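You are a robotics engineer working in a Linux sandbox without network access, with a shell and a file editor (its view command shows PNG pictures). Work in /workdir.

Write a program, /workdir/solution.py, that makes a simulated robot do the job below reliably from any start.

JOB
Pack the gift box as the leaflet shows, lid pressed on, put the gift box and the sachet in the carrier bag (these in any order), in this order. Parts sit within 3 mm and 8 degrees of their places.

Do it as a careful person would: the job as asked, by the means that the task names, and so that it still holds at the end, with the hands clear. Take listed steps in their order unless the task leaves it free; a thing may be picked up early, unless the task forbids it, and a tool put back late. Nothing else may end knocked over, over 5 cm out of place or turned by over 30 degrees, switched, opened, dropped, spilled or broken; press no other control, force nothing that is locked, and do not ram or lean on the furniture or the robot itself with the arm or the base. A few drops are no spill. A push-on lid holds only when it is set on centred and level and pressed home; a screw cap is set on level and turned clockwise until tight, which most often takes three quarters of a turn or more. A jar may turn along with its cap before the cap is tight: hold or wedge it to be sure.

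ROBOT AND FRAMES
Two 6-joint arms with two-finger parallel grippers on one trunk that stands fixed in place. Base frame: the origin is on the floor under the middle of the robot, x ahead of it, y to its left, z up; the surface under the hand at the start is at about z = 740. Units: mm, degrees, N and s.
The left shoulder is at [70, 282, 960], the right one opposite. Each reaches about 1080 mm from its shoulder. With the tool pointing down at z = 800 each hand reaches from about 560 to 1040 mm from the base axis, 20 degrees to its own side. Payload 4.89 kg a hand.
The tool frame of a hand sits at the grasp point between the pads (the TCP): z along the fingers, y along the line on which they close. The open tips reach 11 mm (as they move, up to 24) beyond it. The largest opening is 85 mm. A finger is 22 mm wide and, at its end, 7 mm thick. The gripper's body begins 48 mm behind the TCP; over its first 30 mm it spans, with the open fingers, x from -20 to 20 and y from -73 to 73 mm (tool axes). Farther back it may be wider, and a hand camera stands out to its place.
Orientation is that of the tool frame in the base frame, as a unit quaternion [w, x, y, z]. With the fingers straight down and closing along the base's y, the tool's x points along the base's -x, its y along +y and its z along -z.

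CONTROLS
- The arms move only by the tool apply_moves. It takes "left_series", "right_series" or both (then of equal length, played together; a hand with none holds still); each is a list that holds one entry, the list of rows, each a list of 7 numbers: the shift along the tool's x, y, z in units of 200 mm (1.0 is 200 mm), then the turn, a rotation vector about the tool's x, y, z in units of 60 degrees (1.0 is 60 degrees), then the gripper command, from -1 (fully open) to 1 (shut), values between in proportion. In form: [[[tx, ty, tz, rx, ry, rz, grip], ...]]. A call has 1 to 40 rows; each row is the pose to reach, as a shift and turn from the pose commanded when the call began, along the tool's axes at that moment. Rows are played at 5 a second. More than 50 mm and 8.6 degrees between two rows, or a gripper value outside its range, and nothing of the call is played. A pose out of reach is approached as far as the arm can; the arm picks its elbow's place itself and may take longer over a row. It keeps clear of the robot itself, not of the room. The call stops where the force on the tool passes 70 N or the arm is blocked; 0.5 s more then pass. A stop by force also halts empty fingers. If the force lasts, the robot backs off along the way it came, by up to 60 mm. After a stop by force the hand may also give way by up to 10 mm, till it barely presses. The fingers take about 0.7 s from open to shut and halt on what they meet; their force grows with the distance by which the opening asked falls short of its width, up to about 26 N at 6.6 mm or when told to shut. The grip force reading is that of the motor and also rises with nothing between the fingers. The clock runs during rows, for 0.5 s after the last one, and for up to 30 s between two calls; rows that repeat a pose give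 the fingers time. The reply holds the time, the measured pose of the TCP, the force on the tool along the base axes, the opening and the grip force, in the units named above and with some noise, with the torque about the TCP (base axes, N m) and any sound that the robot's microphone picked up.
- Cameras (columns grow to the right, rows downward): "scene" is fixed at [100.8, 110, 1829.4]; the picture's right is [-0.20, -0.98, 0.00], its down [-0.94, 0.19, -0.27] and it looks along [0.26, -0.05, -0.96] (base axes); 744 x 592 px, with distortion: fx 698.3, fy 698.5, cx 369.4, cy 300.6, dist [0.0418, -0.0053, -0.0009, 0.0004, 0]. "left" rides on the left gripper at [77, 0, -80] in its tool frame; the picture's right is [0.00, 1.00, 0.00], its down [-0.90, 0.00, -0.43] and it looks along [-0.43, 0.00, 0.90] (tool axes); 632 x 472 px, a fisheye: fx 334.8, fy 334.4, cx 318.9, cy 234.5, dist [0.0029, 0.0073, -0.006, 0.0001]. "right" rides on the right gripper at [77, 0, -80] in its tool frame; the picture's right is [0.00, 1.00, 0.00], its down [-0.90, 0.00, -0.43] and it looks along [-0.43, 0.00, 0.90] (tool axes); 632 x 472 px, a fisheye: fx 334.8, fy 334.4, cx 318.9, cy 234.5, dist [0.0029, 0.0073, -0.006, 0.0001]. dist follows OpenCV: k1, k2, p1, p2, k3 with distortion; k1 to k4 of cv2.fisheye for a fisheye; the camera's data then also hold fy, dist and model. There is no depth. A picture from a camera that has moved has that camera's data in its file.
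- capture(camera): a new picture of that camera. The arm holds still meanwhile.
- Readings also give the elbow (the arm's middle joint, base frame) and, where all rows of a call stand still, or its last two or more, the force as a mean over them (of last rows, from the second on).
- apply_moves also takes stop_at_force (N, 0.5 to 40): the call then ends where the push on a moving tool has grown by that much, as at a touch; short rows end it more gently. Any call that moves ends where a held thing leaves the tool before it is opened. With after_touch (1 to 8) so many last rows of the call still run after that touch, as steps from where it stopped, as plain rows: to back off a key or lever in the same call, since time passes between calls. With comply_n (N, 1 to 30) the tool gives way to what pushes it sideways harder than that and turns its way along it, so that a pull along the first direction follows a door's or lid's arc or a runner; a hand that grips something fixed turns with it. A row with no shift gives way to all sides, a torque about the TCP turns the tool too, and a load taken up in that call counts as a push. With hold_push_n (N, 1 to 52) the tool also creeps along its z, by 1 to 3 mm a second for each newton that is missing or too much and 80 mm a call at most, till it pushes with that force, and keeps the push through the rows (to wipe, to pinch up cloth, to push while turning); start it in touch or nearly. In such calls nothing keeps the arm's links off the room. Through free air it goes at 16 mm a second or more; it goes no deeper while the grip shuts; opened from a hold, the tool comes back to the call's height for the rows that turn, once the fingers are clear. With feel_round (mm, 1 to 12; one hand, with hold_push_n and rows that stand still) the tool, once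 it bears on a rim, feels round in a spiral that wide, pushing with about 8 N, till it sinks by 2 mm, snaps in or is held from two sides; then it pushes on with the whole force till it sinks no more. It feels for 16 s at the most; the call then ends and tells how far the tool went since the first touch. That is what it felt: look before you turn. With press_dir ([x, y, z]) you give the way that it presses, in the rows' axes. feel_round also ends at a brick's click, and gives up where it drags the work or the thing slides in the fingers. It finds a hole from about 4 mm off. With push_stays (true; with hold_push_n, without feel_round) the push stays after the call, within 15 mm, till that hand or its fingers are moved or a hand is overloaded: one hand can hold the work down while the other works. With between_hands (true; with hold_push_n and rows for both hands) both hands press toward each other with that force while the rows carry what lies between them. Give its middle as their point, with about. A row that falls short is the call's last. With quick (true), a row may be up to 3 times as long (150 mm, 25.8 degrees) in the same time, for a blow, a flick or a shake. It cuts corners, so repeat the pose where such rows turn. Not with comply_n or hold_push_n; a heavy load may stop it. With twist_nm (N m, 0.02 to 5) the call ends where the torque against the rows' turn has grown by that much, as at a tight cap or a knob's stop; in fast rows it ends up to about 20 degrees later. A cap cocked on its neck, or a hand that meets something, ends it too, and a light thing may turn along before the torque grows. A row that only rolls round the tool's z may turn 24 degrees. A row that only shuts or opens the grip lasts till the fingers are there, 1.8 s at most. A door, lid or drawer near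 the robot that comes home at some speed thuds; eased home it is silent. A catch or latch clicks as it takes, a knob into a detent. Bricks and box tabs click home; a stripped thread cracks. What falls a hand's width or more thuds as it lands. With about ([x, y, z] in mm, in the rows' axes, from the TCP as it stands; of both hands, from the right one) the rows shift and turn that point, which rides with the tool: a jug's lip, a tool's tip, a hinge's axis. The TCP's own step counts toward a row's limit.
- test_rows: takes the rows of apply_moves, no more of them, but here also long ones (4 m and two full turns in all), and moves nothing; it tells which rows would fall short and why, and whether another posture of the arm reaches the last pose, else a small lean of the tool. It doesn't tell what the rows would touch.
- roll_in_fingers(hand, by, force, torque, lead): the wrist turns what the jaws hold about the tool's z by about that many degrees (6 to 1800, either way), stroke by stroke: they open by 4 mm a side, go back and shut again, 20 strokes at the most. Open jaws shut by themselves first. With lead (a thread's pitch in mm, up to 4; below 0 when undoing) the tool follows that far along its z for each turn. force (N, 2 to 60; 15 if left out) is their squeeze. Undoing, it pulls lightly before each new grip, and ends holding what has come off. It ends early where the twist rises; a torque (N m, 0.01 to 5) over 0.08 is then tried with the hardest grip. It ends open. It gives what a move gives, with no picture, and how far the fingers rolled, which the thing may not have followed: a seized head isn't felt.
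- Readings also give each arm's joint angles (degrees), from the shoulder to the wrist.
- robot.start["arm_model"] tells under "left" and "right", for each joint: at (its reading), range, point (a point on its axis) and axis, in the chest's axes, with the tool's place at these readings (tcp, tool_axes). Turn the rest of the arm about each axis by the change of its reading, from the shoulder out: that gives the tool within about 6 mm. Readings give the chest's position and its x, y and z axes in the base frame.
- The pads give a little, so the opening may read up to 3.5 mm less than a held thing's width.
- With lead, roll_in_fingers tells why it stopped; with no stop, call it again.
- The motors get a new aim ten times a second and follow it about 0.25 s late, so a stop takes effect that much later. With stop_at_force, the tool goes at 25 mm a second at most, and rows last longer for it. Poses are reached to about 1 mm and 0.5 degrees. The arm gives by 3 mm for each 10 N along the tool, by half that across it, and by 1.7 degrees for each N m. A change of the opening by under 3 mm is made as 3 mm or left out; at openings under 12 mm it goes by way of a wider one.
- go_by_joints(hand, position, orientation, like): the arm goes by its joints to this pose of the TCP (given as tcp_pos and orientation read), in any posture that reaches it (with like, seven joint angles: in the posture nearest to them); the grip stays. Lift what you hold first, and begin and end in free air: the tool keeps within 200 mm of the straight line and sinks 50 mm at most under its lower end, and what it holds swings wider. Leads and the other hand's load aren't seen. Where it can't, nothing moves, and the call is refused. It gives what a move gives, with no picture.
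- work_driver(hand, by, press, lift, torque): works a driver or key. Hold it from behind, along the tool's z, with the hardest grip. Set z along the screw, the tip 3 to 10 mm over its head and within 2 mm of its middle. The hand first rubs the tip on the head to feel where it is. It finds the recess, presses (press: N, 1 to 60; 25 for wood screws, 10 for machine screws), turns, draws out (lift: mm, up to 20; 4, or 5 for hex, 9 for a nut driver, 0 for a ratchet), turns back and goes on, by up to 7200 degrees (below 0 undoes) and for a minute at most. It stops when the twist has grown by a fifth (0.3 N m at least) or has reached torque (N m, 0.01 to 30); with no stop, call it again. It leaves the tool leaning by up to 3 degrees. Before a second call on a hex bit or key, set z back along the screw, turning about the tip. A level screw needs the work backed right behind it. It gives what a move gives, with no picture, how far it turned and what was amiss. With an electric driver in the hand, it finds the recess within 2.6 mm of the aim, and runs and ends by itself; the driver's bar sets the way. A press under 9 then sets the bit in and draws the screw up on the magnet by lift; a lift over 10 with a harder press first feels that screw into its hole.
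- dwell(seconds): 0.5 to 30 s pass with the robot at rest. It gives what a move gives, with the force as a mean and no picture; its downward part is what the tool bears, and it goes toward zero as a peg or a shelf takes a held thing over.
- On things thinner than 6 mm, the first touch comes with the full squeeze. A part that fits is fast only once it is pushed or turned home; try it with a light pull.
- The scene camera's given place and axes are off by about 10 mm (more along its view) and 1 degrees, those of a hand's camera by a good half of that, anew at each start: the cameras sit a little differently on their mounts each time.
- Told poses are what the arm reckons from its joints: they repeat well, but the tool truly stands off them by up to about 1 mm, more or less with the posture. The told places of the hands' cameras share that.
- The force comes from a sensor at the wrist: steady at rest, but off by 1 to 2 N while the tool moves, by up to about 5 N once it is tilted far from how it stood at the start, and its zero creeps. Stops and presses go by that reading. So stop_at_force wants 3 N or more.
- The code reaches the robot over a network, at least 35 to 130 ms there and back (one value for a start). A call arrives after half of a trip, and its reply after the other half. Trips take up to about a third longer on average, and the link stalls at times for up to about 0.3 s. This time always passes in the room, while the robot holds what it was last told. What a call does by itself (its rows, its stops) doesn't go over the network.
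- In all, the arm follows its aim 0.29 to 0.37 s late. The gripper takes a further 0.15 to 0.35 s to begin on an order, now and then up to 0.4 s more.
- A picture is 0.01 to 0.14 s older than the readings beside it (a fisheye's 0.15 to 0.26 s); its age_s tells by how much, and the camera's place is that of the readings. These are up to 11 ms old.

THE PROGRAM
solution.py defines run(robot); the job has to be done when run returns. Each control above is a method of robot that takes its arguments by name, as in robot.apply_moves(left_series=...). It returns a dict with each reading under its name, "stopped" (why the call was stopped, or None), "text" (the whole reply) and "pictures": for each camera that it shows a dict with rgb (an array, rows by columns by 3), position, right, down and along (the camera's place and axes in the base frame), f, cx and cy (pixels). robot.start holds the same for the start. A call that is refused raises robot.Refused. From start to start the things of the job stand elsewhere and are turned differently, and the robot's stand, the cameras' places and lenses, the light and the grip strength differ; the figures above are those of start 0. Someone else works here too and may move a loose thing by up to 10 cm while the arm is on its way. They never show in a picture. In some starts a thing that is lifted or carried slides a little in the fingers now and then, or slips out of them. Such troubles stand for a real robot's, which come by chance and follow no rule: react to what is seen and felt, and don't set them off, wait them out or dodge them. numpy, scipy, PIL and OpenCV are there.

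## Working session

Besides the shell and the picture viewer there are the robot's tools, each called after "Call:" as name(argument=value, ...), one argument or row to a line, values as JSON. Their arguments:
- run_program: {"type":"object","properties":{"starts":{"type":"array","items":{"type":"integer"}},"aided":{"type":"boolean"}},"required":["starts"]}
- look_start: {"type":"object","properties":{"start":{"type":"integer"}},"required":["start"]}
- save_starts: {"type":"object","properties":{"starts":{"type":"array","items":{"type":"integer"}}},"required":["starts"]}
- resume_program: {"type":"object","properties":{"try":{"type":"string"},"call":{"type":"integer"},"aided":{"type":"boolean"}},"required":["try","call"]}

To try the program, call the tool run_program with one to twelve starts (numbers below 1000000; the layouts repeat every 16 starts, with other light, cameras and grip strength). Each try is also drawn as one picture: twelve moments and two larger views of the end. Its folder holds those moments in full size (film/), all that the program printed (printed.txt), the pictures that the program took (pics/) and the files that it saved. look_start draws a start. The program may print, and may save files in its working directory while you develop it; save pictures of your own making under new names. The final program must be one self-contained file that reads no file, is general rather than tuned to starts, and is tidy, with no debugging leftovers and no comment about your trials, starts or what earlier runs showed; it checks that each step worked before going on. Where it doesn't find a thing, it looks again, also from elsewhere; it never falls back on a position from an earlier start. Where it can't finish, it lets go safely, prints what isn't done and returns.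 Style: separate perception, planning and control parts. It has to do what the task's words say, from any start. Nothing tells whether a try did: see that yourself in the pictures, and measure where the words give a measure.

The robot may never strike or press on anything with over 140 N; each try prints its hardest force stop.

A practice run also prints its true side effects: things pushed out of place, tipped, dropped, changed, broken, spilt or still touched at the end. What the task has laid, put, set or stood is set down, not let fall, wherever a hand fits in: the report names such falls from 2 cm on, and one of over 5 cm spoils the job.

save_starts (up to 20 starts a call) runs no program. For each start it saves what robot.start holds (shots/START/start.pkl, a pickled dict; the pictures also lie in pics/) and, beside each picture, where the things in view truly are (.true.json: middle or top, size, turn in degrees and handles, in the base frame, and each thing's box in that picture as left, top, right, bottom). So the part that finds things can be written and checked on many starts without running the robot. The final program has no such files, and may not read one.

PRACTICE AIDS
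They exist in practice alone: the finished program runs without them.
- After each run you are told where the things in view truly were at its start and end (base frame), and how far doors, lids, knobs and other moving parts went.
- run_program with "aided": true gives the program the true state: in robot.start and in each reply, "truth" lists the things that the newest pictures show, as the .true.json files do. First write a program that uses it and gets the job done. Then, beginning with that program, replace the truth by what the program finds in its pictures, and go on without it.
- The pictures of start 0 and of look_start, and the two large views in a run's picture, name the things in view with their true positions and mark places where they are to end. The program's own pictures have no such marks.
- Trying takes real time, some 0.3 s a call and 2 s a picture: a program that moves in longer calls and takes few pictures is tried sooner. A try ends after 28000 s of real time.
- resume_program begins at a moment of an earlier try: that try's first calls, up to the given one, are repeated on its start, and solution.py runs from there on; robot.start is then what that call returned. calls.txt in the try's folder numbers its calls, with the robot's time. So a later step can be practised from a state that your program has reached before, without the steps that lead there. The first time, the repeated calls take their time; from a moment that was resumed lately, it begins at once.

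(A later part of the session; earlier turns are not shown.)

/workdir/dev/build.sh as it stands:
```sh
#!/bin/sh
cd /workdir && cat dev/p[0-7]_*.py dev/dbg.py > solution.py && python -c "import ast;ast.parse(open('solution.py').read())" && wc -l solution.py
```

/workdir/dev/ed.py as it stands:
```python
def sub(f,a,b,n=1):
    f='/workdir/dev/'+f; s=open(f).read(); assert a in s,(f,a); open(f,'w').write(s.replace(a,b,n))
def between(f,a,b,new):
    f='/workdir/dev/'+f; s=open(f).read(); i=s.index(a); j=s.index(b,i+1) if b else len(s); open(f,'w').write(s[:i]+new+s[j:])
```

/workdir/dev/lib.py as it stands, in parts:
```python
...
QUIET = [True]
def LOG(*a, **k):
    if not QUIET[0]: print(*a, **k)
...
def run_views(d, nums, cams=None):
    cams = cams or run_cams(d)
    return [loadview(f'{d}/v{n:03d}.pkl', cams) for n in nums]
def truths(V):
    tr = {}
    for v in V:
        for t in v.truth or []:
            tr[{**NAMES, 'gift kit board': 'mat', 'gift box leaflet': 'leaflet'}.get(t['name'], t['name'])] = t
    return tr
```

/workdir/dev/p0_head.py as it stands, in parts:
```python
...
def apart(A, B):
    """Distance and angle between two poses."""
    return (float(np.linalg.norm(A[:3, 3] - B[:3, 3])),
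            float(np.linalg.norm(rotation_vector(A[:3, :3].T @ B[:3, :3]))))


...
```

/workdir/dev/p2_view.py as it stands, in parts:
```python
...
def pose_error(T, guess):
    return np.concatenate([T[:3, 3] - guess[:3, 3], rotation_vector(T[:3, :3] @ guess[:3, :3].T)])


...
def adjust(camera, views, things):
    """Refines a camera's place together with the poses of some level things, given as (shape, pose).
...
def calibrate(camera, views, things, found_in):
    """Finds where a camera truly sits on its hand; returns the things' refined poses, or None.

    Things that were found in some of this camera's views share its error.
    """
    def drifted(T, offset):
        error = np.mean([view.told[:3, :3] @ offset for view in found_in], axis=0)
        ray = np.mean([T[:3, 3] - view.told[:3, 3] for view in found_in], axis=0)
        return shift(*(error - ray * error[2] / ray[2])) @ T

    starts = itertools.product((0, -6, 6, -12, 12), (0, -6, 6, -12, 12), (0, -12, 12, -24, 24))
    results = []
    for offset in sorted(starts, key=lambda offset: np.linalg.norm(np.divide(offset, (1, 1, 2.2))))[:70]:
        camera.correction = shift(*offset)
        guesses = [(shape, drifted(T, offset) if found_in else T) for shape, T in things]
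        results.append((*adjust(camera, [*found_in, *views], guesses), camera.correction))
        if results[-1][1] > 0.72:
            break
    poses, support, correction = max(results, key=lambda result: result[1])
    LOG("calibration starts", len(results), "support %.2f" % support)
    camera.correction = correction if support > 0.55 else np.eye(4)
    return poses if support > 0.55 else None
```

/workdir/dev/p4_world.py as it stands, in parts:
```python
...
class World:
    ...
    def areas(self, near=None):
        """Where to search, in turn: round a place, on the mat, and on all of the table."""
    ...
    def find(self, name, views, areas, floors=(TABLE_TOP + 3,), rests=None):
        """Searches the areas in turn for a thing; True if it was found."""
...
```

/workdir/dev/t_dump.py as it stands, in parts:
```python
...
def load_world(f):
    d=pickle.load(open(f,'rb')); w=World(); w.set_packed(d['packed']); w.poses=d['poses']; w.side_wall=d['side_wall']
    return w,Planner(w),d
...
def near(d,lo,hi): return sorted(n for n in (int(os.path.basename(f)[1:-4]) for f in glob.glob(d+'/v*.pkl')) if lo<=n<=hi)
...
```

```bash
cd /workdir && cat > /tmp/e.py <<'EOF'
exec(open('/workdir/dev/ed.py').read())
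sub('p2_view.py','''    poses, support, correction = max(results, key=lambda result: result[1])
    LOG("calibration starts", len(results), "support %.2f" % support)
    camera.correction = correction if support > 0.55 else np.eye(4)
    return poses if support > 0.55 else None''','''    poses, support, camera.correction = max(results, key=lambda result: result[1])
    LOG("calibration starts", len(results), "support %.2f" % support)
    for _ in range(5):
        before = camera.correction
        poses, support = adjust(camera, [*found_in, *views], [(shape, T) for (shape, _), T in zip(things, poses)])
        LOG("  again", pose_error(camera.correction, before), "support %.2f" % support)
        if apart(camera.correction, before)[0] < 0.3:
            break
    if support > 0.55:
        return poses
    camera.correction = np.eye(4)
    return None''')
EOF
python3 /tmp/e.py; sh dev/build.sh; cat dev/t_cal.py; cat dev/t_dump.py; cat dev/lib.py
```

```text
2392 solution.py
exec(open('/workdir/dev/t_dump.py').read())
rng=np.random.default_rng(int(sys.argv[1])); dirs=sorted(glob.glob('/workdir/runs/02[56]_start*'))
for trial in range(int(sys.argv[2])):
    d=dirs[rng.integers(len(dirs))]; cams=run_cams(d); true=cams['left'].correction.copy()
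    fake=twist(rng.normal(size=6)*[4.5,5.5,9,.45,.45,.45]); cam=cams['left']=Camera()
    V=run_views(d,near(d,0,40)[:9],cams); tr=truths(V[:4])
    for v in V: v.told=v.told@true@inverse(fake)
    w=World(); t0=time.time(); N=[0]
    _adj=adjust
    def adjust(*a): N[0]+=1; return _adj(*a)
    try:
        balance_colours(cam,V[:4],[(250, 600), (-100, 350)]); w.find_mat(V[:4])
        ok=[w.find(n,V[:4],w.areas()) for n in ('box','insert')]
        if not all(ok): print(d[-8:],'NOT FOUND',ok,pose_error(fake,np.eye(4))); continue
        names=['insert','box']; balance_colours(cam, V[4:], [(c - 150, c + 150) for c in w.beside_mat(0, 0)[:2]])
        level = [SHAPES[name].resting(Z, heading(w.poses[name][:3, 0]), (*w.poses[name][:2, 3], MAT_TOP)) for name in names]
        P=calibrate(cam,V[4:],[(SHAPES[n],T) for n,T in zip(names,level)],V[:4])
        e=pose_error(cam.correction,fake)
        print(d[-8:],N[0],'FAIL' if not P else 'ok' if np.abs(e[:3]).max()<1.5 else 'OFF %s'%e,pose_error(fake,np.eye(4))[:3] if N[0]>3 else '','%.0fs'%(time.time()-t0),flush=True)
    finally: adjust=_adj
exec(open('/workdir/dev/lib.py').read())
def load_world(f):
    d=pickle.load(open(f,'rb')); w=World(); w.set_packed(d['packed']); w.poses=d['poses']; w.side_wall=d['side_wall']
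    return w,Planner(w),d
def why(w,pl,name):
    T0=w.poses[name]
    for side in SIDES:
        blocks=pl.obstacles(side,[name])
        for S in w.shapes[name].symmetries:
            for k,g in enumerate(pl.grasps(name)):
                tool=T0@S@g.T; lean=angle(tool[:3,2],-Z)
                if lean<63 and abs(tool[2,1])<0.4:
                    arm=posture(side,tool)
                    print(side,k,'w%.0f lean %.0f yaw %.0f'%(g.width,lean,lean_and_yaw(tool)[1]),'noarm' if arm is None else 'roll %.0f room %.1f'%(arm.roll,pl.grip_room(side,tool,g,blocks)))
def near(d,lo,hi): return sorted(n for n in (int(os.path.basename(f)[1:-4]) for f in glob.glob(d+'/v*.pkl')) if lo<=n<=hi)
def trace(w,name,V,area,floor=743):
    sh=w.shapes[name]; step = float(np.clip(sh.size.max() / 45, 3, 6)); B=w.blocks(but=[name])
    ev=Evidence(V,area,step,B)
    slack = [2 * step + 2] * 3 + [np.clip(500 / sh.size.max(), 1, 12)] * 2 + [15]
    reaches = np.geomspace(0.6 * step ** 2 + 1, 2.5, 4)
    for s,T in propose(ev,sh,floor,sh.rests,None,B):
        f=fit_shape(V,sh,T,slack,reaches,B)
        print('%.2f'%s,T[:3,3],'%.0f'%heading(T[:3,0]),T[:3,2], '->', f.T[:3,3], '%.0f %.2f col %.2f'%(heading(f.T[:3,0]),f.support,colour_match(V,sh,f.T,B)),f.count)
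    return ev
def colours_at(V,sh,T,B=()):
    for v in V:
        pts=carry(T,sh.paints[:,:3]); nn=sh.paints[:,3:6]@T[:3,:3].T
        seen=v.shows(pts,[*B,*[b.moved(T) for b in sh.blinds]])&((unit(v.T[:3, 3] - pts) * nn).sum(1) > 0.25)
        rgb=sample(v.raw,v.pixels(pts)[None])[0]; s=colour_shares(rgb,v.camera.gain)
        for c in set(sh.paints[:,6].astype(int)):
            m=seen&(sh.paints[:,6]==c)
            if m.any(): print(COLOURS[c], m.sum(), s[m,c].mean().round(2), np.median(np.array(tints(rgb[m]*v.camera.gain)),1), end=' | ')
        print()
import glob, pickle, json, sys, time, os
src = ''.join(open(f).read() for f in sorted(glob.glob('/workdir/dev/p[0-9]*_*.py')))
exec(compile(src, 'sol', 'exec'), globals())
np.set_printoptions(precision=2, suppress=True, linewidth=170)
NAMES = {'gift box': 'box', 'black box insert': 'insert', 'mini face cream pot': 'face cream', 'mini clay mask pot': 'clay mask', 'mini night cream pot': 'night cream', 'pink guest soap': 'soap', 'small thank-you tag': 'tag', 'gold box lid': 'lid', 'sachet': 'sachet', 'carrier bag': 'bag'}
def truth_of(s):
    out = {}
    for c in ('scene', 'left', 'right'):
        for t in json.load(open(f'/workdir/shots/{s % 16}/pics/000_{c}.true.json'))['things']:
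            if t['name'] in NAMES: out.setdefault(NAMES[t['name']], t)
    return out
def tpose(t): return pose(t['centre']) @ turn(Z, t.get('yaw', -90))
def toolpose(st, h):
    q = st[h + '_orientation']; return pose(st[h + '_tcp_pos'], Rotation.from_quat(list(q[1:]) + [q[0]]).as_matrix())
def loadview(f, cam, w=85):
    d = pickle.load(open(f, 'rb'))
    if 'png' in d['pic']: d['pic']['rgb'] = cv2.imdecode(d['pic']['png'], 1)
    p = d['pic']; tcp = d.get('tcp') or (pose(p['position'], Rotation.from_matrix(np.column_stack([p['right'], p['down'], p['along']])).as_matrix()) @ inverse(CAMERA_MOUNT))[:3, 3]
    v = View(d['pic'], cam[d['side']] if isinstance(cam, dict) else cam, tcp, d.get('opening', w)); v.rgb = d['pic']['rgb']; v.truth = d.get('truth'); v.side = d.get('side'); return v
def overlay(view, items, scale=3, size=None, centre=None, gamma=0.8, blocks=()):
    im = cv2.resize((255 * np.clip(view.raw / 255, 0, 1) ** gamma).astype(np.uint8)[..., ::-1].copy(), None, fx=scale, fy=scale, interpolation=cv2.INTER_CUBIC)
    for shape, T in items:
        e = find_edges(view, shape, T, 1.5, blocks)
        for uv, w, o in zip(view.pixels(e.points), e.weight / e.expected, e.offset):
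            cv2.circle(im, tuple(int(round(x * 4)) for x in (uv + 0.5) * scale - 0.5), 4, (0, 255, 0) if w > 0.3 and abs(o) < 1 else (0, 0, 255), -1, shift=2)
    if size:
        c = (view.pixels(items[0][1][:3, 3]) if centre is None else np.array(centre)) * scale
        im = cv2.getRectSubPix(im, size, (float(c[0]), float(c[1])))
    return im
def mosaic(ims, cols, f='/tmp/a.png'):
    ims = list(ims)
    while len(ims) % cols: ims.append(ims[0] * 0)
    cv2.imwrite(f, np.vstack([np.hstack(ims[k:k + cols]) for k in range(0, len(ims), cols)]))
def survey_dir(s): return glob.glob(f'/workdir/runs/0[01][09]_start{s}')[0]
def survey(s, cams=None):
    cams = cams or {'left': Camera(), 'right': Camera()}
    V = [loadview(f, cams) for f in sorted(glob.glob(survey_dir(s) + '/v*.pkl'))]
    tr = {}
    for v in V:
        for t in v.truth:
            tr.setdefault({**NAMES, 'gift kit board': 'mat', 'gift box leaflet': 'leaflet'}.get(t['name'], t['name']), t)
    return cams, V[:7], V[7:], tr
def calibrated(s):
    c = pickle.load(open('/workdir/dev/cal_survey.pkl', 'rb'))[s]
    return survey(s, {h: Camera(T, margin=2) for h, T in c.items()})
def true_pose(n, t):
    T = tpose(t)
    if n == 'mat': T[2, 3] = 743
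    if n == 'leaflet': T = shift(-23, 0, 1) @ T @ turn(X, 60)
    return T
QUIET = [True]
def LOG(*a, **k):
    if not QUIET[0]: print(*a, **k)
def ERR(name, T): return T[:3, 3].round(1)
def true_world(s):
    """World from the survey pictures of start s (16..31)."""
    f = f'/workdir/dev/world{s}.pkl'
    w = World()
    if not os.path.exists(f):
        cams, VL, VR, tr = calibrated(s)
        balance_colours(cams['left'], VL[:4], [(250, 600), (-100, 350)])
        for n in ('mat', 'leaflet'): w.poses[n] = true_pose(n, tr[n])
        w.poses['bag'] = true_pose('bag', tr['bag'])
        for n in ['box', 'insert', 'lid', 'sachet', 'clay mask', 'night cream', 'soap', 'face cream', 'tag']:
            assert w.find(n, VL, w.areas(tr[n]['centre'])[(1 if n in ('box', 'insert', 'lid', 'sachet') else 0):]), n
        pickle.dump(w.poses, open(f, 'wb'))
    w.poses = pickle.load(open(f, 'rb')); w.side_wall = w.poses['bag'][1, 3] - 262
    return w
def run_cams(d):
    """Cameras as calibrated in a run's log."""
    import re
    cams = {'left': Camera(), 'right': Camera()}
    for l in open(d + '/log.txt'):
        if l.startswith('calibrated'):
            a = [np.array(x.split(), float) for x in re.findall(r'\[([-\d\.\s]+)\]', l)[:3]]
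            cams[l.split()[1]] = Camera(pose(a[0][:3], twist(a[0])[:3, :3]), a[2], 2.0)
    return cams
def run_views(d, nums, cams=None):
    cams = cams or run_cams(d)
    return [loadview(f'{d}/v{n:03d}.pkl', cams) for n in nums]
def truths(V):
    tr = {}
    for v in V:
        for t in v.truth or []:
            tr[{**NAMES, 'gift kit board': 'mat', 'gift box leaflet': 'leaflet'}.get(t['name'], t['name'])] = t
    return tr
```

```bash
cd /workdir && cat dev/dbg.py; cat dev/brief.sh; df -h . | tail -1; du -sh runs
```

```text
# ---- development hooks ----
import pickle as _pk, time as _tm
np.set_printoptions(precision=2, suppress=True, linewidth=170)
_LOG = open('log.txt', 'w'); _N = [0, 0]; _T0 = _tm.time()
_TRUE = {}
_NAMES = {'gift box': 'box', 'black box insert': 'insert', 'mini face cream pot': 'face cream', 'mini clay mask pot': 'clay mask', 'mini night cream pot': 'night cream', 'pink guest soap': 'soap', 'small thank-you tag': 'tag', 'gold box lid': 'lid', 'sachet': 'sachet', 'carrier bag': 'bag', 'gift kit board': 'mat', 'gift box leaflet': 'leaflet'}
def LOG(*a, **k):
    print(*a, file=_LOG, flush=True, **k)
def ERR(name, T):
    return (T[:3, 3] - _TRUE[name]['centre']).round(1) if name in _TRUE else T[:3, 3].round(1)
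def DUMP(job):
    s = job.skills; f = 'w%03d.pkl' % _N[0]
    _pk.dump(dict(poses=job.world.poses, packed=job.world.packed, side_wall=job.world.side_wall, side=s.hand.side, T=s.hand.T, opening=s.hand.opening, load=s.load and (s.load.name, s.load.T)), open(f, 'wb'))
    return f
_IN = [0.0]
class _Spy:
    def __init__(s, r): s.r = r; s.start = r.start; s.Refused = r.Refused; s.last = dict(r.start)
    def __getattr__(s, name):
        def call(**kw):
            _N[0] += 1
            t0 = _tm.time()
            rep = getattr(s.r, name)(**kw)
            _IN[0] += _tm.time() - t0
            for t in rep.get('truth') or []:
                n = _NAMES.get(t['name'], t['name'])
                if n in _TRUE and np.linalg.norm(np.subtract(t['centre'], _TRUE[n]['centre'])) > 3 and t['centre'][2] < 800 and _TRUE[n]['centre'][2] < 800: LOG('TRUTH', n, _TRUE[n]['centre'], '->', t['centre'], t.get('tilt'))
                _TRUE[n] = t
            if name == 'capture':
                c = kw['camera']; p = dict(rep['pictures'][c]); rgb = np.asarray(p.pop('rgb'))
                p['png'] = cv2.imencode('.png', rgb)[1]
                _pk.dump({'pic': p, 'opening': s.last.get(c + '_opening'), 'side': c, 'tcp': s.last.get(c + '_tcp_pos'), 'truth': rep.get('truth')}, open('v%03d.pkl' % _N[0], 'wb'))
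                LOG('#%d' % _N[0], 'capture', c)
            elif name == 'test_rows':
                if 'every row' not in rep['text']: LOG('#%d' % _N[0], 'test', rep['text'][:200])
            else:
                s.last.update(rep)
                h = 'left' if 'left_series' in kw or kw.get('hand') == 'left' else 'right'
                extra = [l for l in rep['text'].split('\n') if not l.startswith(('left', 'right', 'chest', 'clock')) or 'short' in l]
                LOG('#%d' % _N[0], 't%.1f' % rep['clock'], h, {k: v for k, v in kw.items() if 'series' not in k} or '', rep[h + '_tcp_pos'], 'F', rep[h + '_ft_force'], *(['M', rep[h + '_ft_torque']] if len(kw) > 1 else []), 'w', rep[h + '_opening'], rep[h + '_gripper_force'], rep['stopped'] or '', extra or '')
            return rep
        return call
_run = run
def run(robot):
    try: _run(_Spy(robot))
    finally: LOG('real', round(_tm.time() - _T0), 'in calls', round(_IN[0]), 'cpu', round(_tm.process_time()), 'calls', _N[0])
#!/bin/sh
# brief.sh run_dir : key lines only
grep -E "TROUBLE|PECK|snapped|BAG|SEAT|calibrat|heard|real|left the tool|blocked" runs/$1/log.txt | sed -E 's/^(#[0-9]+) t[0-9.]+ (left|right) /\1 \2/; s/stopped in row.*(left the tool|blocked).*/\1/' | cut -c1-${2:-130}
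/dev/vda        252G  8.9G   73G  11% /
7.5G	runs
```

```bash
cd /workdir && cat > /tmp/t.py <<'EOF'
exec(open('/workdir/dev/t_dump.py').read())
d='/workdir/runs/026_start108'
w,pl,dd=load_world(d+'/w259.pkl')
V=run_views(d,near(d,260,290)); tr=truths(V)
QUIET[0]=False
print(len(V), tr['night cream'], list(w.poses))
print(w.find('night cream',V,w.areas()), w.poses.get('night cream'))
EOF
python3 /tmp/t.py; timeout 500 python3 dev/t_cal.py 5 12
```

```text
9 {'name': 'mini night cream pot', 'centre': [316.0, 93.0, 763.0], 'size': [34.0, 34.0, 40.0], 'yaw': 169.0, 'tilt': 15, 'foot_top_z': [739.0, 788.0]} ['mat', 'box', 'leaflet', 'lid', 'sachet', 'soap', 'tag', 'bag']
proposals 10
night cream refit 9 [np.float64(0.86), np.float64(0.46)] 835 col 0.82 moved [-0. -0.  0.] err [315.9  93.2 764. ] tilt 14.5
True [[  0.95  -0.19  -0.25 315.91]
 [  0.19   0.98  -0.    93.17]
 [  0.25  -0.05   0.97 764.  ]
 [  0.     0.     0.     1.  ]]
start106 2 ok  8s
start109 2 ok  8s
_start97 2 ok  8s
_start97 2 ok  8s
_start98 2 ok  7s
_start96 2 ok  9s
_start97 2 ok  8s
start107 5 ok [  0.2  -10.94  -2.1 ] 11s
start100 2 ok  11s
_start98 6 ok [2.89 4.65 7.57] 11s
start103 2 OFF [-0.34  0.15 -6.94  0.04  0.08 -0.01]  8s
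start107 2 ok  9s
```

Call:
run_program(
  starts=[105,108,110,112,113,114,115,116,117,118,119,120],
  aided=true,
)

```text
start 105: the program ran to its end; ended at 1228 s after 590 calls; force stops 0; side effects: gs sachet was dropped, not set down; sachet was let fall 13 cm into its place; picture: runs/027_start105/film.png
truly, at the start (base frame, mm): gift box middle [400.0, 122.0, 755.0], turned -178.0 degrees; black box insert middle [357.0, -16.0, 758.0], turned -95.0 degrees; mini face cream pot middle [389.0, 284.0, 766.0], turned -162.0 degrees; mini clay mask pot middle [259.0, 146.0, 766.0], turned 116.0 degrees; mini night cream pot middle [512.0, 357.0, 760.0], turned -75.0 degrees; pink guest soap middle [201.0, 301.0, 748.0], turned 85.0 degrees; small thank-you tag middle [350.0, 208.0, 766.0], turned -91.0 degrees; gold box lid middle [248.0, -1.0, 767.0], turned -91.0 degrees; carrier bag middle [381.0, -272.0, 802.0]; sachet middle [414.0, 383.0, 794.0], turned -33.0 degrees
truly, at the end (base frame, mm): gold box lid middle [371.0, -287.0, 770.0], turned -85.0 degrees; carrier bag middle [385.0, -272.0, 802.0]; sachet middle [380.0, -161.0, 829.0], turned 3.0 degrees; red tape gun middle [390.0, 777.0, 769.0], turned 10.0 degrees
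Trying to put the sachet into the bag: there is no free way for the right hand.
Trying to put the sachet into the bag: what the hand held has slipped out.
Trying to put the sachet into the bag: the bag is not in view.
Trying to put the sachet into the bag: the bag is not in view.
Trying to put the sachet into the bag: the bag is not in view.
Trying to put the sachet into the bag: the bag is not in view.
Trying to put the sachet into the bag: the bag is not in view.
Trying to put the sachet into the bag: the bag is not in view.
Not done: put the sachet into the bag

start 108: the program ran to its end; ended at 923 s after 469 calls; force stops 0; side effects: none; picture: runs/027_start108/film.png
truly, at the start (base frame, mm): gift box middle [527.0, -85.0, 755.0], turned -92.0 degrees; black box insert middle [447.0, -82.0, 758.0], turned -92.0 degrees; mini face cream pot middle [319.0, 153.0, 763.0], turned 125.0 degrees; mini clay mask pot middle [514.0, 90.0, 766.0], turned 118.0 degrees; mini night cream pot middle [316.0, 93.0, 763.0], turned 169.0 degrees; pink guest soap middle [472.0, 288.0, 760.0], turned 137.0 degrees; small thank-you tag middle [448.0, 63.0, 766.0], turned -92.0 degrees; gold box lid middle [344.0, -75.0, 767.0], turned -92.0 degrees; carrier bag middle [481.0, -422.0, 802.0]; sachet middle [373.0, 261.0, 794.0], turned 98.0 degrees
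truly, at the end (base frame, mm): gift box middle [483.0, -441.0, 749.0], turned -90.0 degrees; black box insert middle [483.0, -440.0, 756.0], turned -90.0 degrees; mini face cream pot middle [482.0, -374.0, 764.0], turned -179.0 degrees; mini clay mask pot middle [483.0, -416.0, 764.0], turned 125.0 degrees; mini night cream pot middle [483.0, -459.0, 764.0], turned -174.0 degrees; small thank-you tag middle [483.0, -517.0, 764.0], turned -180.0 degrees; gold box lid middle [483.0, -441.0, 770.0], turned -90.0 degrees; carrier bag middle [483.0, -423.0, 802.0]; sachet middle [482.0, -326.0, 788.0], turned 0.0 degrees; red tape gun middle [490.0, 627.0, 769.0], turned 10.0 degrees
truly, parts that move: white carton right bottom flap turns from 90 (shut) to 0 (open) degrees: -0 at the start, -0 to -0 on the way, -0 at the end; white carton back bottom flap turns from 90 (shut) to 0 (open) degrees: 0 at the start, 0 to 0 on the way, 0 at the end; white carton right wall turns from 90 (shut) to 0 (open) degrees: 2 at the start, 2 to 2 on the way, 2 at the end; white carton back wall turns from 90 (shut) to 0 (open) degrees: 178 at the start, 178 to 178 on the way, 178 at the end
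Trying to pack the night cream: the night cream is not seen in its place.
Trying to pack the night cream: the night cream is not to be seen.
The job is done.

start 110: the program ran to its end; ended at 683 s after 376 calls; force stops 0; side effects: none; picture: runs/027_start110/film.png
truly, at the start (base frame, mm): gift box middle [591.0, -43.0, 755.0], turned -88.0 degrees; black box insert middle [511.0, -45.0, 758.0], turned -88.0 degrees; mini face cream pot middle [477.0, 194.0, 766.0], turned -74.0 degrees; mini clay mask pot middle [439.0, 72.0, 766.0], turned -83.0 degrees; mini night cream pot middle [619.0, 118.0, 766.0], turned -6.0 degrees; pink guest soap middle [357.0, 112.0, 748.0], turned 125.0 degrees; small thank-you tag middle [502.0, 100.0, 766.0], turned -88.0 degrees; gold box lid middle [402.0, -93.0, 767.0], turned -76.0 degrees; carrier bag middle [531.0, -372.0, 802.0]; sachet middle [559.0, 289.0, 794.0], turned 156.0 degrees; lip balm leaflet middle [739.0, 25.0, 1480.0], turned -90.0 degrees
truly, at the end (base frame, mm): gift box middle [534.0, -390.0, 749.0], turned -90.0 degrees; black box insert middle [534.0, -390.0, 756.0], turned -90.0 degrees; mini face cream pot middle [534.0, -324.0, 764.0], turned -74.0 degrees; mini clay mask pot middle [534.0, -365.0, 764.0], turned -73.0 degrees; mini night cream pot middle [535.0, -407.0, 764.0], turned -6.0 degrees; pink guest soap middle [535.0, -444.0, 764.0], turned 90.0 degrees; small thank-you tag middle [534.0, -467.0, 764.0], turned -180.0 degrees; gold box lid middle [534.0, -390.0, 770.0], turned -90.0 degrees; carrier bag middle [535.0, -370.0, 802.0]; sachet middle [536.0, -275.0, 788.0], turned -179.0 degrees; red tape gun middle [540.0, 677.0, 769.0], turned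 10.0 degrees
truly, parts that move: white carton right bottom flap turns from 90 (shut) to 0 (open) degrees: -0 at the start, -0 to -0 on the way, -0 at the end; white carton back bottom flap turns from 90 (shut) to 0 (open) degrees: 0 at the start, 0 to 0 on the way, 0 at the end
The job is done.

start 112: the program ran to its end; ended at 1213 s after 616 calls; force stops 0; side effects: none; picture: runs/027_start112/film.png
truly, at the start (base frame, mm): gift box middle [488.0, 34.0, 755.0], turned -88.0 degrees; black box insert middle [408.0, 32.0, 758.0], turned -88.0 degrees; mini face cream pot middle [375.0, 288.0, 766.0], turned 140.0 degrees; mini clay mask pot middle [403.0, 352.0, 766.0], turned -93.0 degrees; mini night cream pot middle [313.0, 206.0, 766.0], turned 148.0 degrees; pink guest soap middle [529.0, 174.0, 766.0], turned -165.0 degrees; small thank-you tag middle [398.0, 176.0, 766.0], turned -88.0 degrees; gold box lid middle [297.0, -2.0, 767.0], turned -78.0 degrees; carrier bag middle [431.0, -322.0, 802.0]; sachet middle [616.0, 324.0, 752.0], turned -113.0 degrees; lip balm leaflet middle [639.0, 75.0, 1480.0], turned -90.0 degrees; travel set leaflet middle [744.0, 75.0, 1480.0], turned -90.0 degrees
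truly, at the end (base frame, mm): gold box lid middle [432.0, -341.0, 771.0], turned -89.0 degrees; carrier bag middle [432.0, -323.0, 802.0]; sachet middle [433.0, -228.0, 788.0], turned -180.0 degrees; red tape gun middle [440.0, 727.0, 769.0], turned 10.0 degrees
truly, parts that move: white carton right bottom flap turns from 90 (shut) to 0 (open) degrees: -0 at the start, -0 to -0 on the way, -0 at the end
Trying to pack the night cream: the night cream is not where it was.
Trying to put the sachet into the bag: the sachet is not where it was.
Trying to put the sachet into the bag: the sachet is not where it was.
Trying to put the sachet into the bag: the sachet is not to be seen.
The job is done.

start 113: the program ran to its end; ended at 892 s after 493 calls; force stops 0; side effects: none; picture: runs/027_start113/film.png
truly, at the start (base frame, mm): gift box middle [532.0, 3.0, 755.0], turned -89.0 degrees; black box insert middle [461.0, -62.0, 758.0], turned 90.0 degrees; mini face cream pot middle [367.0, 268.0, 766.0], turned 140.0 degrees; mini clay mask pot middle [325.0, 169.0, 766.0], turned 8.0 degrees; mini night cream pot middle [554.0, 165.0, 766.0], turned 36.0 degrees; pink guest soap middle [391.0, 84.0, 766.0], turned -153.0 degrees; small thank-you tag middle [445.0, 146.0, 766.0], turned -89.0 degrees; gold box lid middle [349.0, -65.0, 767.0], turned 82.0 degrees; carrier bag middle [481.0, -372.0, 802.0]; sachet middle [657.0, 294.0, 752.0], turned -105.0 degrees; lip balm leaflet middle [689.0, 25.0, 1480.0], turned -90.0 degrees; gift box leaflet middle [717.0, -49.0, 873.0], turned -91.0 degrees
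truly, at the end (base frame, mm): gold box lid middle [482.0, -392.0, 770.0], turned 90.0 degrees; carrier bag middle [483.0, -374.0, 802.0]; sachet middle [483.0, -280.0, 788.0], turned -180.0 degrees; red tape gun middle [490.0, 677.0, 769.0], turned 10.0 degrees
truly, parts that move: white carton right bottom flap turns from 90 (shut) to 0 (open) degrees: -0 at the start, -0 to -0 on the way, -0 at the end; white carton back bottom flap turns from 90 (shut) to 0 (open) degrees: 0 at the start, 0 to 0 on the way, 0 at the end; white carton right wall turns from 90 (shut) to 0 (open) degrees: 2 at the start, 2 to 2 on the way, 2 at the end
Trying to put the sachet into the bag: the sachet is not where it was.
Trying to put the sachet into the bag: the sachet is not where it was.
The job is done.

start 114: the program ran to its end; ended at 628 s after 351 calls; force stops 0; side effects: none; picture: runs/027_start114/film.png
truly, at the start (base frame, mm): gift box middle [613.0, -43.0, 755.0], turned -96.0 degrees; black box insert middle [511.0, 18.0, 758.0], turned -90.0 degrees; mini face cream pot middle [588.0, 379.0, 764.0], turned -148.0 degrees; mini clay mask pot middle [368.0, 152.0, 763.0], turned 99.0 degrees; mini night cream pot middle [438.0, 256.0, 766.0], turned 146.0 degrees; pink guest soap middle [387.0, 279.0, 766.0], turned -155.0 degrees; small thank-you tag middle [506.0, 163.0, 766.0], turned -90.0 degrees; gold box lid middle [428.0, 18.0, 767.0], turned -90.0 degrees; carrier bag middle [531.0, -322.0, 802.0]; sachet middle [620.0, 245.0, 794.0], turned 61.0 degrees; lip balm leaflet middle [739.0, 75.0, 1480.0], turned -90.0 degrees
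truly, at the end (base frame, mm): gift box middle [533.0, -342.0, 749.0], turned -90.0 degrees; black box insert middle [533.0, -342.0, 756.0], turned -90.0 degrees; mini face cream pot middle [533.0, -276.0, 764.0], turned -125.0 degrees; mini clay mask pot middle [533.0, -318.0, 764.0], turned 112.0 degrees; small thank-you tag middle [532.0, -419.0, 764.0], turned 180.0 degrees; gold box lid middle [533.0, -342.0, 771.0], turned -90.0 degrees; carrier bag middle [531.0, -322.0, 802.0]; sachet middle [531.0, -227.0, 788.0], turned 1.0 degrees; red tape gun middle [540.0, 727.0, 769.0], turned 10.0 degrees
The job is done.

start 115: the program ran to its end; ended at 727 s after 399 calls; force stops 0; side effects: none; picture: runs/027_start115/film.png
truly, at the start (base frame, mm): gift box middle [601.0, -104.0, 755.0], turned 83.0 degrees; black box insert middle [504.0, -123.0, 758.0], turned -92.0 degrees; mini face cream pot middle [388.0, 38.0, 766.0], turned 48.0 degrees; mini clay mask pot middle [530.0, 159.0, 766.0], turned 30.0 degrees; mini night cream pot middle [443.0, 99.0, 766.0], turned -102.0 degrees; pink guest soap middle [599.0, 65.0, 766.0], turned 64.0 degrees; small thank-you tag middle [503.0, 22.0, 766.0], turned -92.0 degrees; gold box lid middle [382.0, -151.0, 767.0], turned -102.0 degrees; carrier bag middle [531.0, -472.0, 802.0]; sachet middle [614.0, 175.0, 794.0], turned -86.0 degrees; lip balm leaflet middle [738.0, -75.0, 1480.0], turned -90.0 degrees
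truly, at the end (base frame, mm): gift box middle [533.0, -491.0, 749.0], turned 90.0 degrees; black box insert middle [533.0, -490.0, 756.0], turned -90.0 degrees; mini face cream pot middle [533.0, -424.0, 764.0], turned 67.0 degrees; mini clay mask pot middle [533.0, -467.0, 764.0], turned 94.0 degrees; mini night cream pot middle [534.0, -509.0, 764.0], turned -89.0 degrees; pink guest soap middle [534.0, -544.0, 764.0], turned 90.0 degrees; small thank-you tag middle [534.0, -567.0, 764.0], turned -180.0 degrees; gold box lid middle [533.0, -491.0, 770.0], turned -90.0 degrees; carrier bag middle [532.0, -472.0, 802.0]; sachet middle [532.0, -376.0, 788.0], turned -180.0 degrees; red tape gun middle [540.0, 577.0, 769.0], turned 10.0 degrees
truly, parts that move: white carton right bottom flap turns from 90 (shut) to 0 (open) degrees: -0 at the start, -0 to -0 on the way, -0 at the end; white carton back bottom flap turns from 90 (shut) to 0 (open) degrees: 0 at the start, 0 to 0 on the way, 0 at the end; white carton right wall turns from 90 (shut) to 0 (open) degrees: 2 at the start, 2 to 2 on the way, 2 at the end; white carton back wall turns from 90 (shut) to 0 (open) degrees: 178 at the start, 178 to 178 on the way, 178 at the end
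Trying to pack the clay mask: the clay mask is not where it was.
The job is done.

start 116: the program ran to its end; ended at 805 s after 426 calls; force stops 0; side effects: none; picture: runs/027_start116/film.png
truly, at the start (base frame, mm): gift box middle [542.0, -48.0, 755.0], turned -90.0 degrees; black box insert middle [457.0, -72.0, 758.0], turned 82.0 degrees; mini face cream pot middle [323.0, 246.0, 763.0], turned 156.0 degrees; mini clay mask pot middle [554.0, 89.0, 766.0], turned 160.0 degrees; mini night cream pot middle [484.0, 159.0, 766.0], turned -98.0 degrees; pink guest soap middle [475.0, 44.0, 766.0], turned 117.0 degrees; small thank-you tag middle [457.0, 97.0, 766.0], turned -90.0 degrees; gold box lid middle [336.0, -126.0, 766.0], turned 82.0 degrees; carrier bag middle [481.0, -372.0, 802.0]; sachet middle [512.0, 254.0, 794.0], turned 148.0 degrees; lip balm leaflet middle [689.0, 25.0, 1480.0], turned -90.0 degrees; travel set leaflet middle [794.0, 25.0, 1480.0], turned -90.0 degrees
truly, at the end (base frame, mm): gold box lid middle [483.0, -391.0, 771.0], turned 90.0 degrees; carrier bag middle [483.0, -373.0, 802.0]; sachet middle [483.0, -279.0, 788.0], turned -180.0 degrees; red tape gun middle [490.0, 677.0, 769.0], turned 10.0 degrees
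truly, parts that move: white carton right bottom flap turns from 90 (shut) to 0 (open) degrees: -0 at the start, -0 to -0 on the way, -0 at the end; white carton back bottom flap turns from 90 (shut) to 0 (open) degrees: 0 at the start, 0 to 0 on the way, 0 at the end; white carton right wall turns from 90 (shut) to 0 (open) degrees: 2 at the start, 2 to 2 on the way, 2 at the end
Trying to put the sachet into the bag: what the hand held has slipped out.
The job is done.

start 117: the program ran to its end; ended at 904 s after 490 calls; force stops 0; side effects: none; picture: runs/027_start117/film.png
truly, at the start (base frame, mm): gift box middle [497.0, 5.0, 755.0], turned 81.0 degrees; black box insert middle [388.0, -39.0, 758.0], turned -93.0 degrees; mini face cream pot middle [334.0, 337.0, 760.0], turned -135.0 degrees; mini clay mask pot middle [518.0, 175.0, 766.0], turned 166.0 degrees; mini night cream pot middle [284.0, 253.0, 766.0], turned -40.0 degrees; pink guest soap middle [536.0, 300.0, 766.0], turned -108.0 degrees; small thank-you tag middle [390.0, 106.0, 766.0], turned -93.0 degrees; gold box lid middle [286.0, -127.0, 767.0], turned -95.0 degrees; carrier bag middle [431.0, -372.0, 802.0]; sachet middle [424.0, 297.0, 794.0], turned 152.0 degrees; lip balm leaflet middle [639.0, 25.0, 1480.0], turned -90.0 degrees
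truly, at the end (base frame, mm): gold box lid middle [433.0, -391.0, 770.0], turned -90.0 degrees; carrier bag middle [433.0, -372.0, 802.0]; sachet middle [434.0, -277.0, 788.0], turned -179.0 degrees; red tape gun middle [440.0, 677.0, 769.0], turned 10.0 degrees
truly, parts that move: white carton right bottom flap turns from 90 (shut) to 0 (open) degrees: -0 at the start, -0 to -0 on the way, -0 at the end; white carton back bottom flap turns from 90 (shut) to 0 (open) degrees: 0 at the start, 0 to 0 on the way, 0 at the end; white carton right wall turns from 90 (shut) to 0 (open) degrees: 2 at the start, 2 to 2 on the way, 2 at the end; white carton back wall turns from 90 (shut) to 0 (open) degrees: 178 at the start, 178 to 178 on the way, 178 at the end
Trying to pack the tag: what the hand held has slipped out.
Trying to pack the lid: what the hand held has slipped out.
The job is done.

start 118: the program ran to its end; ended at 890 s after 480 calls; force stops 0; side effects: none; picture: runs/027_start118/film.png
truly, at the start (base frame, mm): gift box middle [535.0, 2.0, 755.0], turned -92.0 degrees; black box insert middle [455.0, 5.0, 758.0], turned -92.0 degrees; mini face cream pot middle [325.0, 274.0, 763.0], turned 98.0 degrees; mini clay mask pot middle [340.0, 153.0, 766.0], turned -61.0 degrees; mini night cream pot middle [520.0, 154.0, 766.0], turned -68.0 degrees; pink guest soap middle [397.0, 135.0, 766.0], turned 41.0 degrees; small thank-you tag middle [455.0, 150.0, 766.0], turned -92.0 degrees; gold box lid middle [372.0, 8.0, 767.0], turned -92.0 degrees; carrier bag middle [481.0, -322.0, 802.0]; sachet middle [518.0, 340.0, 794.0], turned -119.0 degrees; lip balm leaflet middle [689.0, 75.0, 1480.0], turned -90.0 degrees
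truly, at the end (base frame, mm): gift box middle [483.0, -341.0, 749.0], turned -90.0 degrees; gold box lid middle [483.0, -341.0, 770.0], turned -90.0 degrees; carrier bag middle [483.0, -322.0, 802.0]; sachet middle [483.0, -227.0, 788.0], turned -179.0 degrees; red tape gun middle [490.0, 727.0, 769.0], turned 10.0 degrees; white carton right bottom flap middle [389.0, 958.0, 744.0], turned to -0.0 degrees (shut 90.0, open 0.0)
truly, parts that move: white carton right bottom flap turns from 90 (shut) to 0 (open) degrees: -0 at the start, -0 to -0 on the way, -0 at the end
Trying to pack the tag: what the hand held has slipped out.
Trying to put the sachet into the bag: the bag is not where it was.
The job is done.

start 119: the program ran to its end; ended at 749 s after 382 calls; force stops 0; side effects: none; picture: runs/027_start119/film.png
truly, at the start (base frame, mm): gift box middle [533.0, 9.0, 755.0], turned 95.0 degrees; black box insert middle [465.0, -40.0, 758.0], turned -88.0 degrees; mini face cream pot middle [457.0, 285.0, 766.0], turned -119.0 degrees; mini clay mask pot middle [316.0, 257.0, 763.0], turned -148.0 degrees; mini night cream pot middle [385.0, 323.0, 763.0], turned 9.0 degrees; pink guest soap middle [350.0, 193.0, 766.0], turned -149.0 degrees; small thank-you tag middle [455.0, 104.0, 766.0], turned -88.0 degrees; gold box lid middle [365.0, -77.0, 767.0], turned 110.0 degrees; carrier bag middle [481.0, -372.0, 802.0]; sachet middle [574.0, 310.0, 794.0], turned -175.0 degrees
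truly, at the end (base frame, mm): gift box middle [481.0, -392.0, 749.0], turned 90.0 degrees; gold box lid middle [481.0, -392.0, 771.0], turned 90.0 degrees; carrier bag middle [484.0, -374.0, 802.0]; sachet middle [484.0, -279.0, 788.0], turned 0.0 degrees; red tape gun middle [490.0, 677.0, 769.0], turned 10.0 degrees
truly, parts that move: white carton right bottom flap turns from 90 (shut) to 0 (open) degrees: -0 at the start, -0 to -0 on the way, -0 at the end; white carton back bottom flap turns from 90 (shut) to 0 (open) degrees: 0 at the start, 0 to 0 on the way, 0 at the end; white carton right wall turns from 90 (shut) to 0 (open) degrees: 2 at the start, 2 to 2 on the way, 2 at the end
The job is done.

start 120: the program ran to its end; ended at 862 s after 440 calls; force stops 0; side effects: none; picture: runs/027_start120/film.png
truly, at the start (base frame, mm): gift box middle [547.0, 95.0, 755.0], turned 94.0 degrees; black box insert middle [464.0, 61.0, 758.0], turned 90.0 degrees; mini face cream pot middle [399.0, 307.0, 766.0], turned 40.0 degrees; mini clay mask pot middle [311.0, 336.0, 764.0], turned -170.0 degrees; mini night cream pot middle [551.0, 413.0, 763.0], turned -132.0 degrees; pink guest soap middle [580.0, 334.0, 766.0], turned -168.0 degrees; small thank-you tag middle [448.0, 189.0, 766.0], turned -88.0 degrees; gold box lid middle [374.0, 41.0, 767.0], turned -88.0 degrees; carrier bag middle [481.0, -272.0, 802.0]; sachet middle [578.0, 273.0, 794.0], turned -177.0 degrees; lip balm leaflet middle [689.0, 125.0, 1480.0], turned -90.0 degrees
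truly, at the end (base frame, mm): gift box middle [481.0, -290.0, 749.0], turned 90.0 degrees; gold box lid middle [481.0, -290.0, 770.0], turned -89.0 degrees; carrier bag middle [484.0, -273.0, 802.0]; sachet middle [482.0, -177.0, 788.0], turned 1.0 degrees; red tape gun middle [490.0, 777.0, 769.0], turned 10.0 degrees
Trying to pack the tag: there is no way to slide the tag clear.
The job is done.
```

```bash
cd /workdir && grep -n "=====\|TROUBLE" runs/027_start105/log.txt | tail -32; awk '/put the sachet into the bag 0/{f=1} f' runs/027_start105/log.txt | cut -c1-230 | head -90
```

```text
3:===== find the things 0 
93:===== pack the insert 0 
134:===== pack the face cream 0 
176:===== pack the clay mask 0 
217:===== pack the night cream 0 
259:===== pack the soap 0 
360:===== pack the tag 0 
399:===== pack the lid 0 
439:===== press the lid on 0 
449:===== put the box into the bag 0 
506:===== put the sachet into the bag 0 
541:TROUBLE there is no free way for the right hand w382.pkl
542:===== put the sachet into the bag 1 recover
558:===== put the sachet into the bag 1 
618:TROUBLE what the hand held has slipped out w442.pkl
619:===== put the sachet into the bag 2 recover
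629:TROUBLE the bag is not in view w452.pkl
630:===== put the sachet into the bag 3 recover
638:===== put the sachet into the bag 3 
647:TROUBLE the bag is not in view w468.pkl
648:===== put the sachet into the bag 4 recover
655:===== put the sachet into the bag 4 
664:TROUBLE the bag is not in view w487.pkl
665:===== put the sachet into the bag 5 recover
700:===== put the sachet into the bag 5 
710:TROUBLE the bag is not in view w528.pkl
711:===== put the sachet into the bag 6 recover
744:===== put the sachet into the bag 6 
754:TROUBLE the bag is not in view w569.pkl
755:===== put the sachet into the bag 7 recover
762:===== put the sachet into the bag 7 
771:TROUBLE the bag is not in view w588.pkl
===== put the sachet into the bag 0 
#359 t712.2 right  [382.3, -210.4, 1037.3] F [-0.4, -0.5, 0.4] w 0.0 22.9  
#360 t715.4 right  [382.0, -192.4, 1041.5] F [-0.7, -0.9, 0.6] w 0.0 22.5  
#361 capture right
#363 t717.1 right  [382.0, -119.7, 1005.5] F [-0.1, -0.4, 1.1] w 0.0 22.9  
#364 capture right
#366 t724.3 right  [382.5, -175.2, 1043.7] F [-0.5, -0.6, 0.0] w 0.0 22.5  
#367 t727.6 right  [382.3, -188.1, 1051.4] F [-0.5, 0.1, 0.2] w 0.0 22.4  
#368 capture right
bag refit 3 [np.float64(0.76), np.float64(0.75)] 458 col 0.84 moved [2.07 0.07 0.11] err [0.2 0.6 0.5] tilt 0.0
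sachet transfers 1 [('right', 1.8, True)]
#372 t733.4 right  [403.4, 340.2, 898.1] F [-0.4, -0.1, 0.6] w 0.0 23.0  
#373 capture right
sachet refit 1 [np.float64(0.59), np.float64(0.53)] 182 col 0.50 moved [-0.81 -1.04 -0.07] err [-0.7  0.2 -0.5] tilt 0.0
sachet newest 0.54 182
sachet around 0.54 182 (0.1448594976720038, 0.0896282393086798)
#374 t735.4 right  [403.5, 340.1, 898.1] F [-0.5, 0.2, 0.4] w 34.0 0.0  
#376 t740.4 right  [413.3, 384.3, 922.7] F [-0.4, 0.0, 0.1] w 34.0 0.0  
#377 capture right
sachet refit 2 [np.float64(0.65), np.float64(0.63)] 342 col 0.61 moved [0.13 0.03 0.04] err [-0.6  0.2 -0.4] tilt 0.0
sachet newest 0.71 156
#378 t742.5 right  [413.5, 383.1, 878.6] F [0.1, -0.1, 0.1] w 34.0 0.1  
#379 capture right
sachet refit 3 [np.float64(0.7), np.float64(0.68)] 536 col 0.66 moved [ 0.08 -0.    0.05] err [-0.5  0.2 -0.4] tilt 0.0
sachet newest 0.77 198
#380 t745.4 right {'stop_at_force': 6} [413.3, 383.1, 848.5] F [-0.5, -0.1, 0.4] M [0.05, -0.06, 0.01] w 34.0 0.1  
#381 t747.2 right  [413.3, 383.0, 848.5] F [-0.2, -0.1, -0.3] w 2.2 22.4  
#382 t748.9 right  [413.5, 383.0, 873.6] F [-0.5, 0.0, -1.0] w 2.2 22.2  
sachet lifted, error [-0.44  0.    0.05  0.   -0.43 -0.  ]
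no way from [413.5 383.  873.6] (array([ 0.43,  0.23, -0.  ]), -33.35458786328656) to [294.18 -31.44 952.91] (array([ 0.  ,  0.43, -0.  ]), -0.029595085645418937)
no way from [413.5 383.  873.6] (array([ 0.43,  0.23, -0.  ]), -33.35458786328656) to [294.18 -51.44 982.91] (array([ 0.  ,  0.43, -0.  ]), -0.029595085645418937)
no way from [413.5 383.  873.6] (array([ 0.43,  0.23, -0.  ]), -33.35458786328656) to [ 294.18  -71.44 1012.91] (array([ 0.  ,  0.43, -0.  ]), -0.029595085645418937)
no way from [413.5 383.  873.6] (array([ 0.43,  0.23, -0.  ]), -33.35458786328656) to [ 294.18  -91.44 1042.91] (array([ 0.  ,  0.43, -0.  ]), -0.029595085645418937)
no way from [413.5 383.  873.6] (array([ 0.43,  0.23, -0.  ]), -33.35458786328656) to [ 294.18 -111.44 1072.91] (array([ 0.  ,  0.43, -0.  ]), -0.029595085645418937)
no way from [413.5 383.  873.6] (array([ 0.43,  0.23, -0.  ]), -33.35458786328656) to [ 274.18 -271.44 1107.91] (array([ 0.  ,  0.43, -0.  ]), -0.029595085645418937)
TROUBLE there is no free way for the right hand w382.pkl
===== put the sachet into the bag 1 recover
#383 t757.6 right {'stop_at_force': 8} [413.6, 383.0, 905.1] F [-0.3, 0.1, -0.7] M [0.03, -0.03, -0.01] w 2.2 22.5  
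sachet transfers 12 [('right', 0.0, False), ('right', 0.0, False), ('right', 0.0, False), ('right', 0.1, False)]
#386 t769.9 right  [405.2, 79.9, 883.4] F [-0.4, 0.1, -0.7] w 2.2 22.4  
#387 capture right
#388 t771.3 right  [404.3, 79.2, 858.5] F [-0.3, -0.1, 0.2] w 2.2 22.4  
#389 t773.5 right {'stop_at_force': 3.5} [405.5, 79.6, 848.7] F [-0.5, -0.1, 1.0] M [0.06, -0.06, 0.01] w 2.2 21.7 stopped in row 8 (right hand): the force on the tool changed by as much as was asked; the commanded pose now lies o
#390 t775.0 right  [405.5, 79.6, 848.7] F [-0.9, -0.1, 0.9] w 12.9 0.1  
#391 t777.4 right  [405.4, 79.4, 903.6] F [-0.1, -0.2, -0.4] w 12.9 0.0  
#393 t784.7 right  [361.2, -15.7, 958.5] F [-0.8, 0.6, 0.1] w 12.9 0.1  
#394 capture right
#396 t787.3 right  [358.9, 172.8, 961.3] F [0.0, 0.5, 0.6] w 12.9 0.2  
#397 capture right
#399 t792.6 right  [344.3, 94.4, 962.4] F [-0.2, 0.1, -0.4] w 12.9 0.0  
#400 capture right
sachet refit 3 [np.float64(0.78), np.float64(0.76)] 286 col 0.89 moved [ 0.35 -0.01 -0.  ] err [ 0.6 -0.6 -0.5] tilt 0.0
===== put the sachet into the bag 1 
#402 t798.7 right  [383.9, -192.5, 1042.1] F [-0.4, 0.1, 0.1] w 12.9 0.1  
#403 capture right
#405 t800.5 right  [383.7, -119.8, 1005.2] F [-0.3, -0.6, 0.1] w 12.9 0.2  
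#406 capture right
#408 t807.6 right  [384.3, -174.7, 1042.5] F [-0.3, 0.6, 0.0] w 12.9 0.1  
#409 t811.0 right  [384.2, -188.6, 1051.8] F [-0.3, 0.3, 0.1] w 12.9 0.0  
#410 capture right
bag refit 3 [np.float64(0.76), np.float64(0.73)] 447 col 0.84 moved [ 0.45 -0.34 -0.  ] err [0.7 0.2 0.5] tilt 0.0
sachet transfers 1 [('right', 0.2, True)]
#414 t815.2 right  [396.5, 89.3, 906.3] F [0.2, -0.6, 1.1] w 12.9 0.1  
#415 capture right
sachet refit 1 [np.float64(0.91), np.float64(0.83)] 106 col 0.88 moved [-0.16  0.3   0.08] err [ 0.4 -0.3 -0.4] tilt 0.0
sachet newest 0.90 106
#416 t817.4 right  [396.6, 89.2, 906.4] F [0.0, -0.4, 1.0] w 34.0 0.0  
#418 t822.7 right  [405.6, 79.3, 923.4] F [-0.6, 0.3, 0.0] w 34.0 0.2  
#419 capture right
sachet refit 2 [np.float64(0.86), np.float64(0.85)] 272 col 0.78 moved [ 0.02 -0.31  0.07] err [ 0.4 -0.6 -0.4] tilt 0.0
sachet newest 0.81 160
#420 t824.8 right  [405.7, 79.7, 878.9] F [-0.3, -0.1, -0.2] w 34.0 0.0  
#421 capture right
sachet refit 3 [np.float64(0.83), np.float64(0.82)] 492 col 0.76 moved [-0.08  0.21  0.05] err [ 0.4 -0.4 -0.3] tilt 0.0
sachet newest 0.79 200
#422 t827.7 right {'stop_at_force': 6} [404.8, 79.4, 848.2] F [-0.1, -0.1, 0.8] M [0.08, -0.02, 0.01] w 34.0 0.0  
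#423 t829.5 right  [404.8, 79.4, 848.2] F [-0.2, -0.1, 0.6] w 2.2 22.6  
#424 t831.2 right  [405.5, 79.3, 873.0] F [-0.9, 0.6, -0.7] w 2.2 22.2  
sachet lifted, error [-0.65 -0.   -0.33  0.   -0.1   0.  ]
#426 t834.4 right  [292.7, -31.2, 951.6] F [0.3, 0.1, -0.7] w 2.2 22.4  
#427 capture right
bag newest 0.80 135
#429 t837.5 right  [384.5, -175.9, 1032.9] F [-0.5, 0.4, -0.7] w 2.2 22.3  
#430 capture right
#431 t838.7 right  [383.3, -174.9, 1032.7] F [-0.6, -0.1, -0.3] w 2.2 22.9  
#432 t847.5 right {'stop_at_force': 3.5} [383.7, -175.4, 875.4] F [-0.3, 0.3, -0.5] M [0.0, -0.05, 0.0] w 2.2 22.2  
#433 t849.6 right {'stop_at_force': 3.5} [383.9, -175.3, 856.3] F [-0.4, 0.9, 0.9] M [-0.07, -0.02, 0.0] w 2.2 22.5 stopped in row 7 (right hand): the force on the tool changed by as much as was asked; the commanded pose now lies 
sachet BAG short 13.8
#434 t855.9 right  [383.8, -175.7, 1032.6] F [0.0, 0.2, -1.4] w 2.2 22.4  
#436 t859.4 right  [384.4, -368.3, 1031.5] F [-0.4, 0.1, -0.5] w 2.2 22.1  
```

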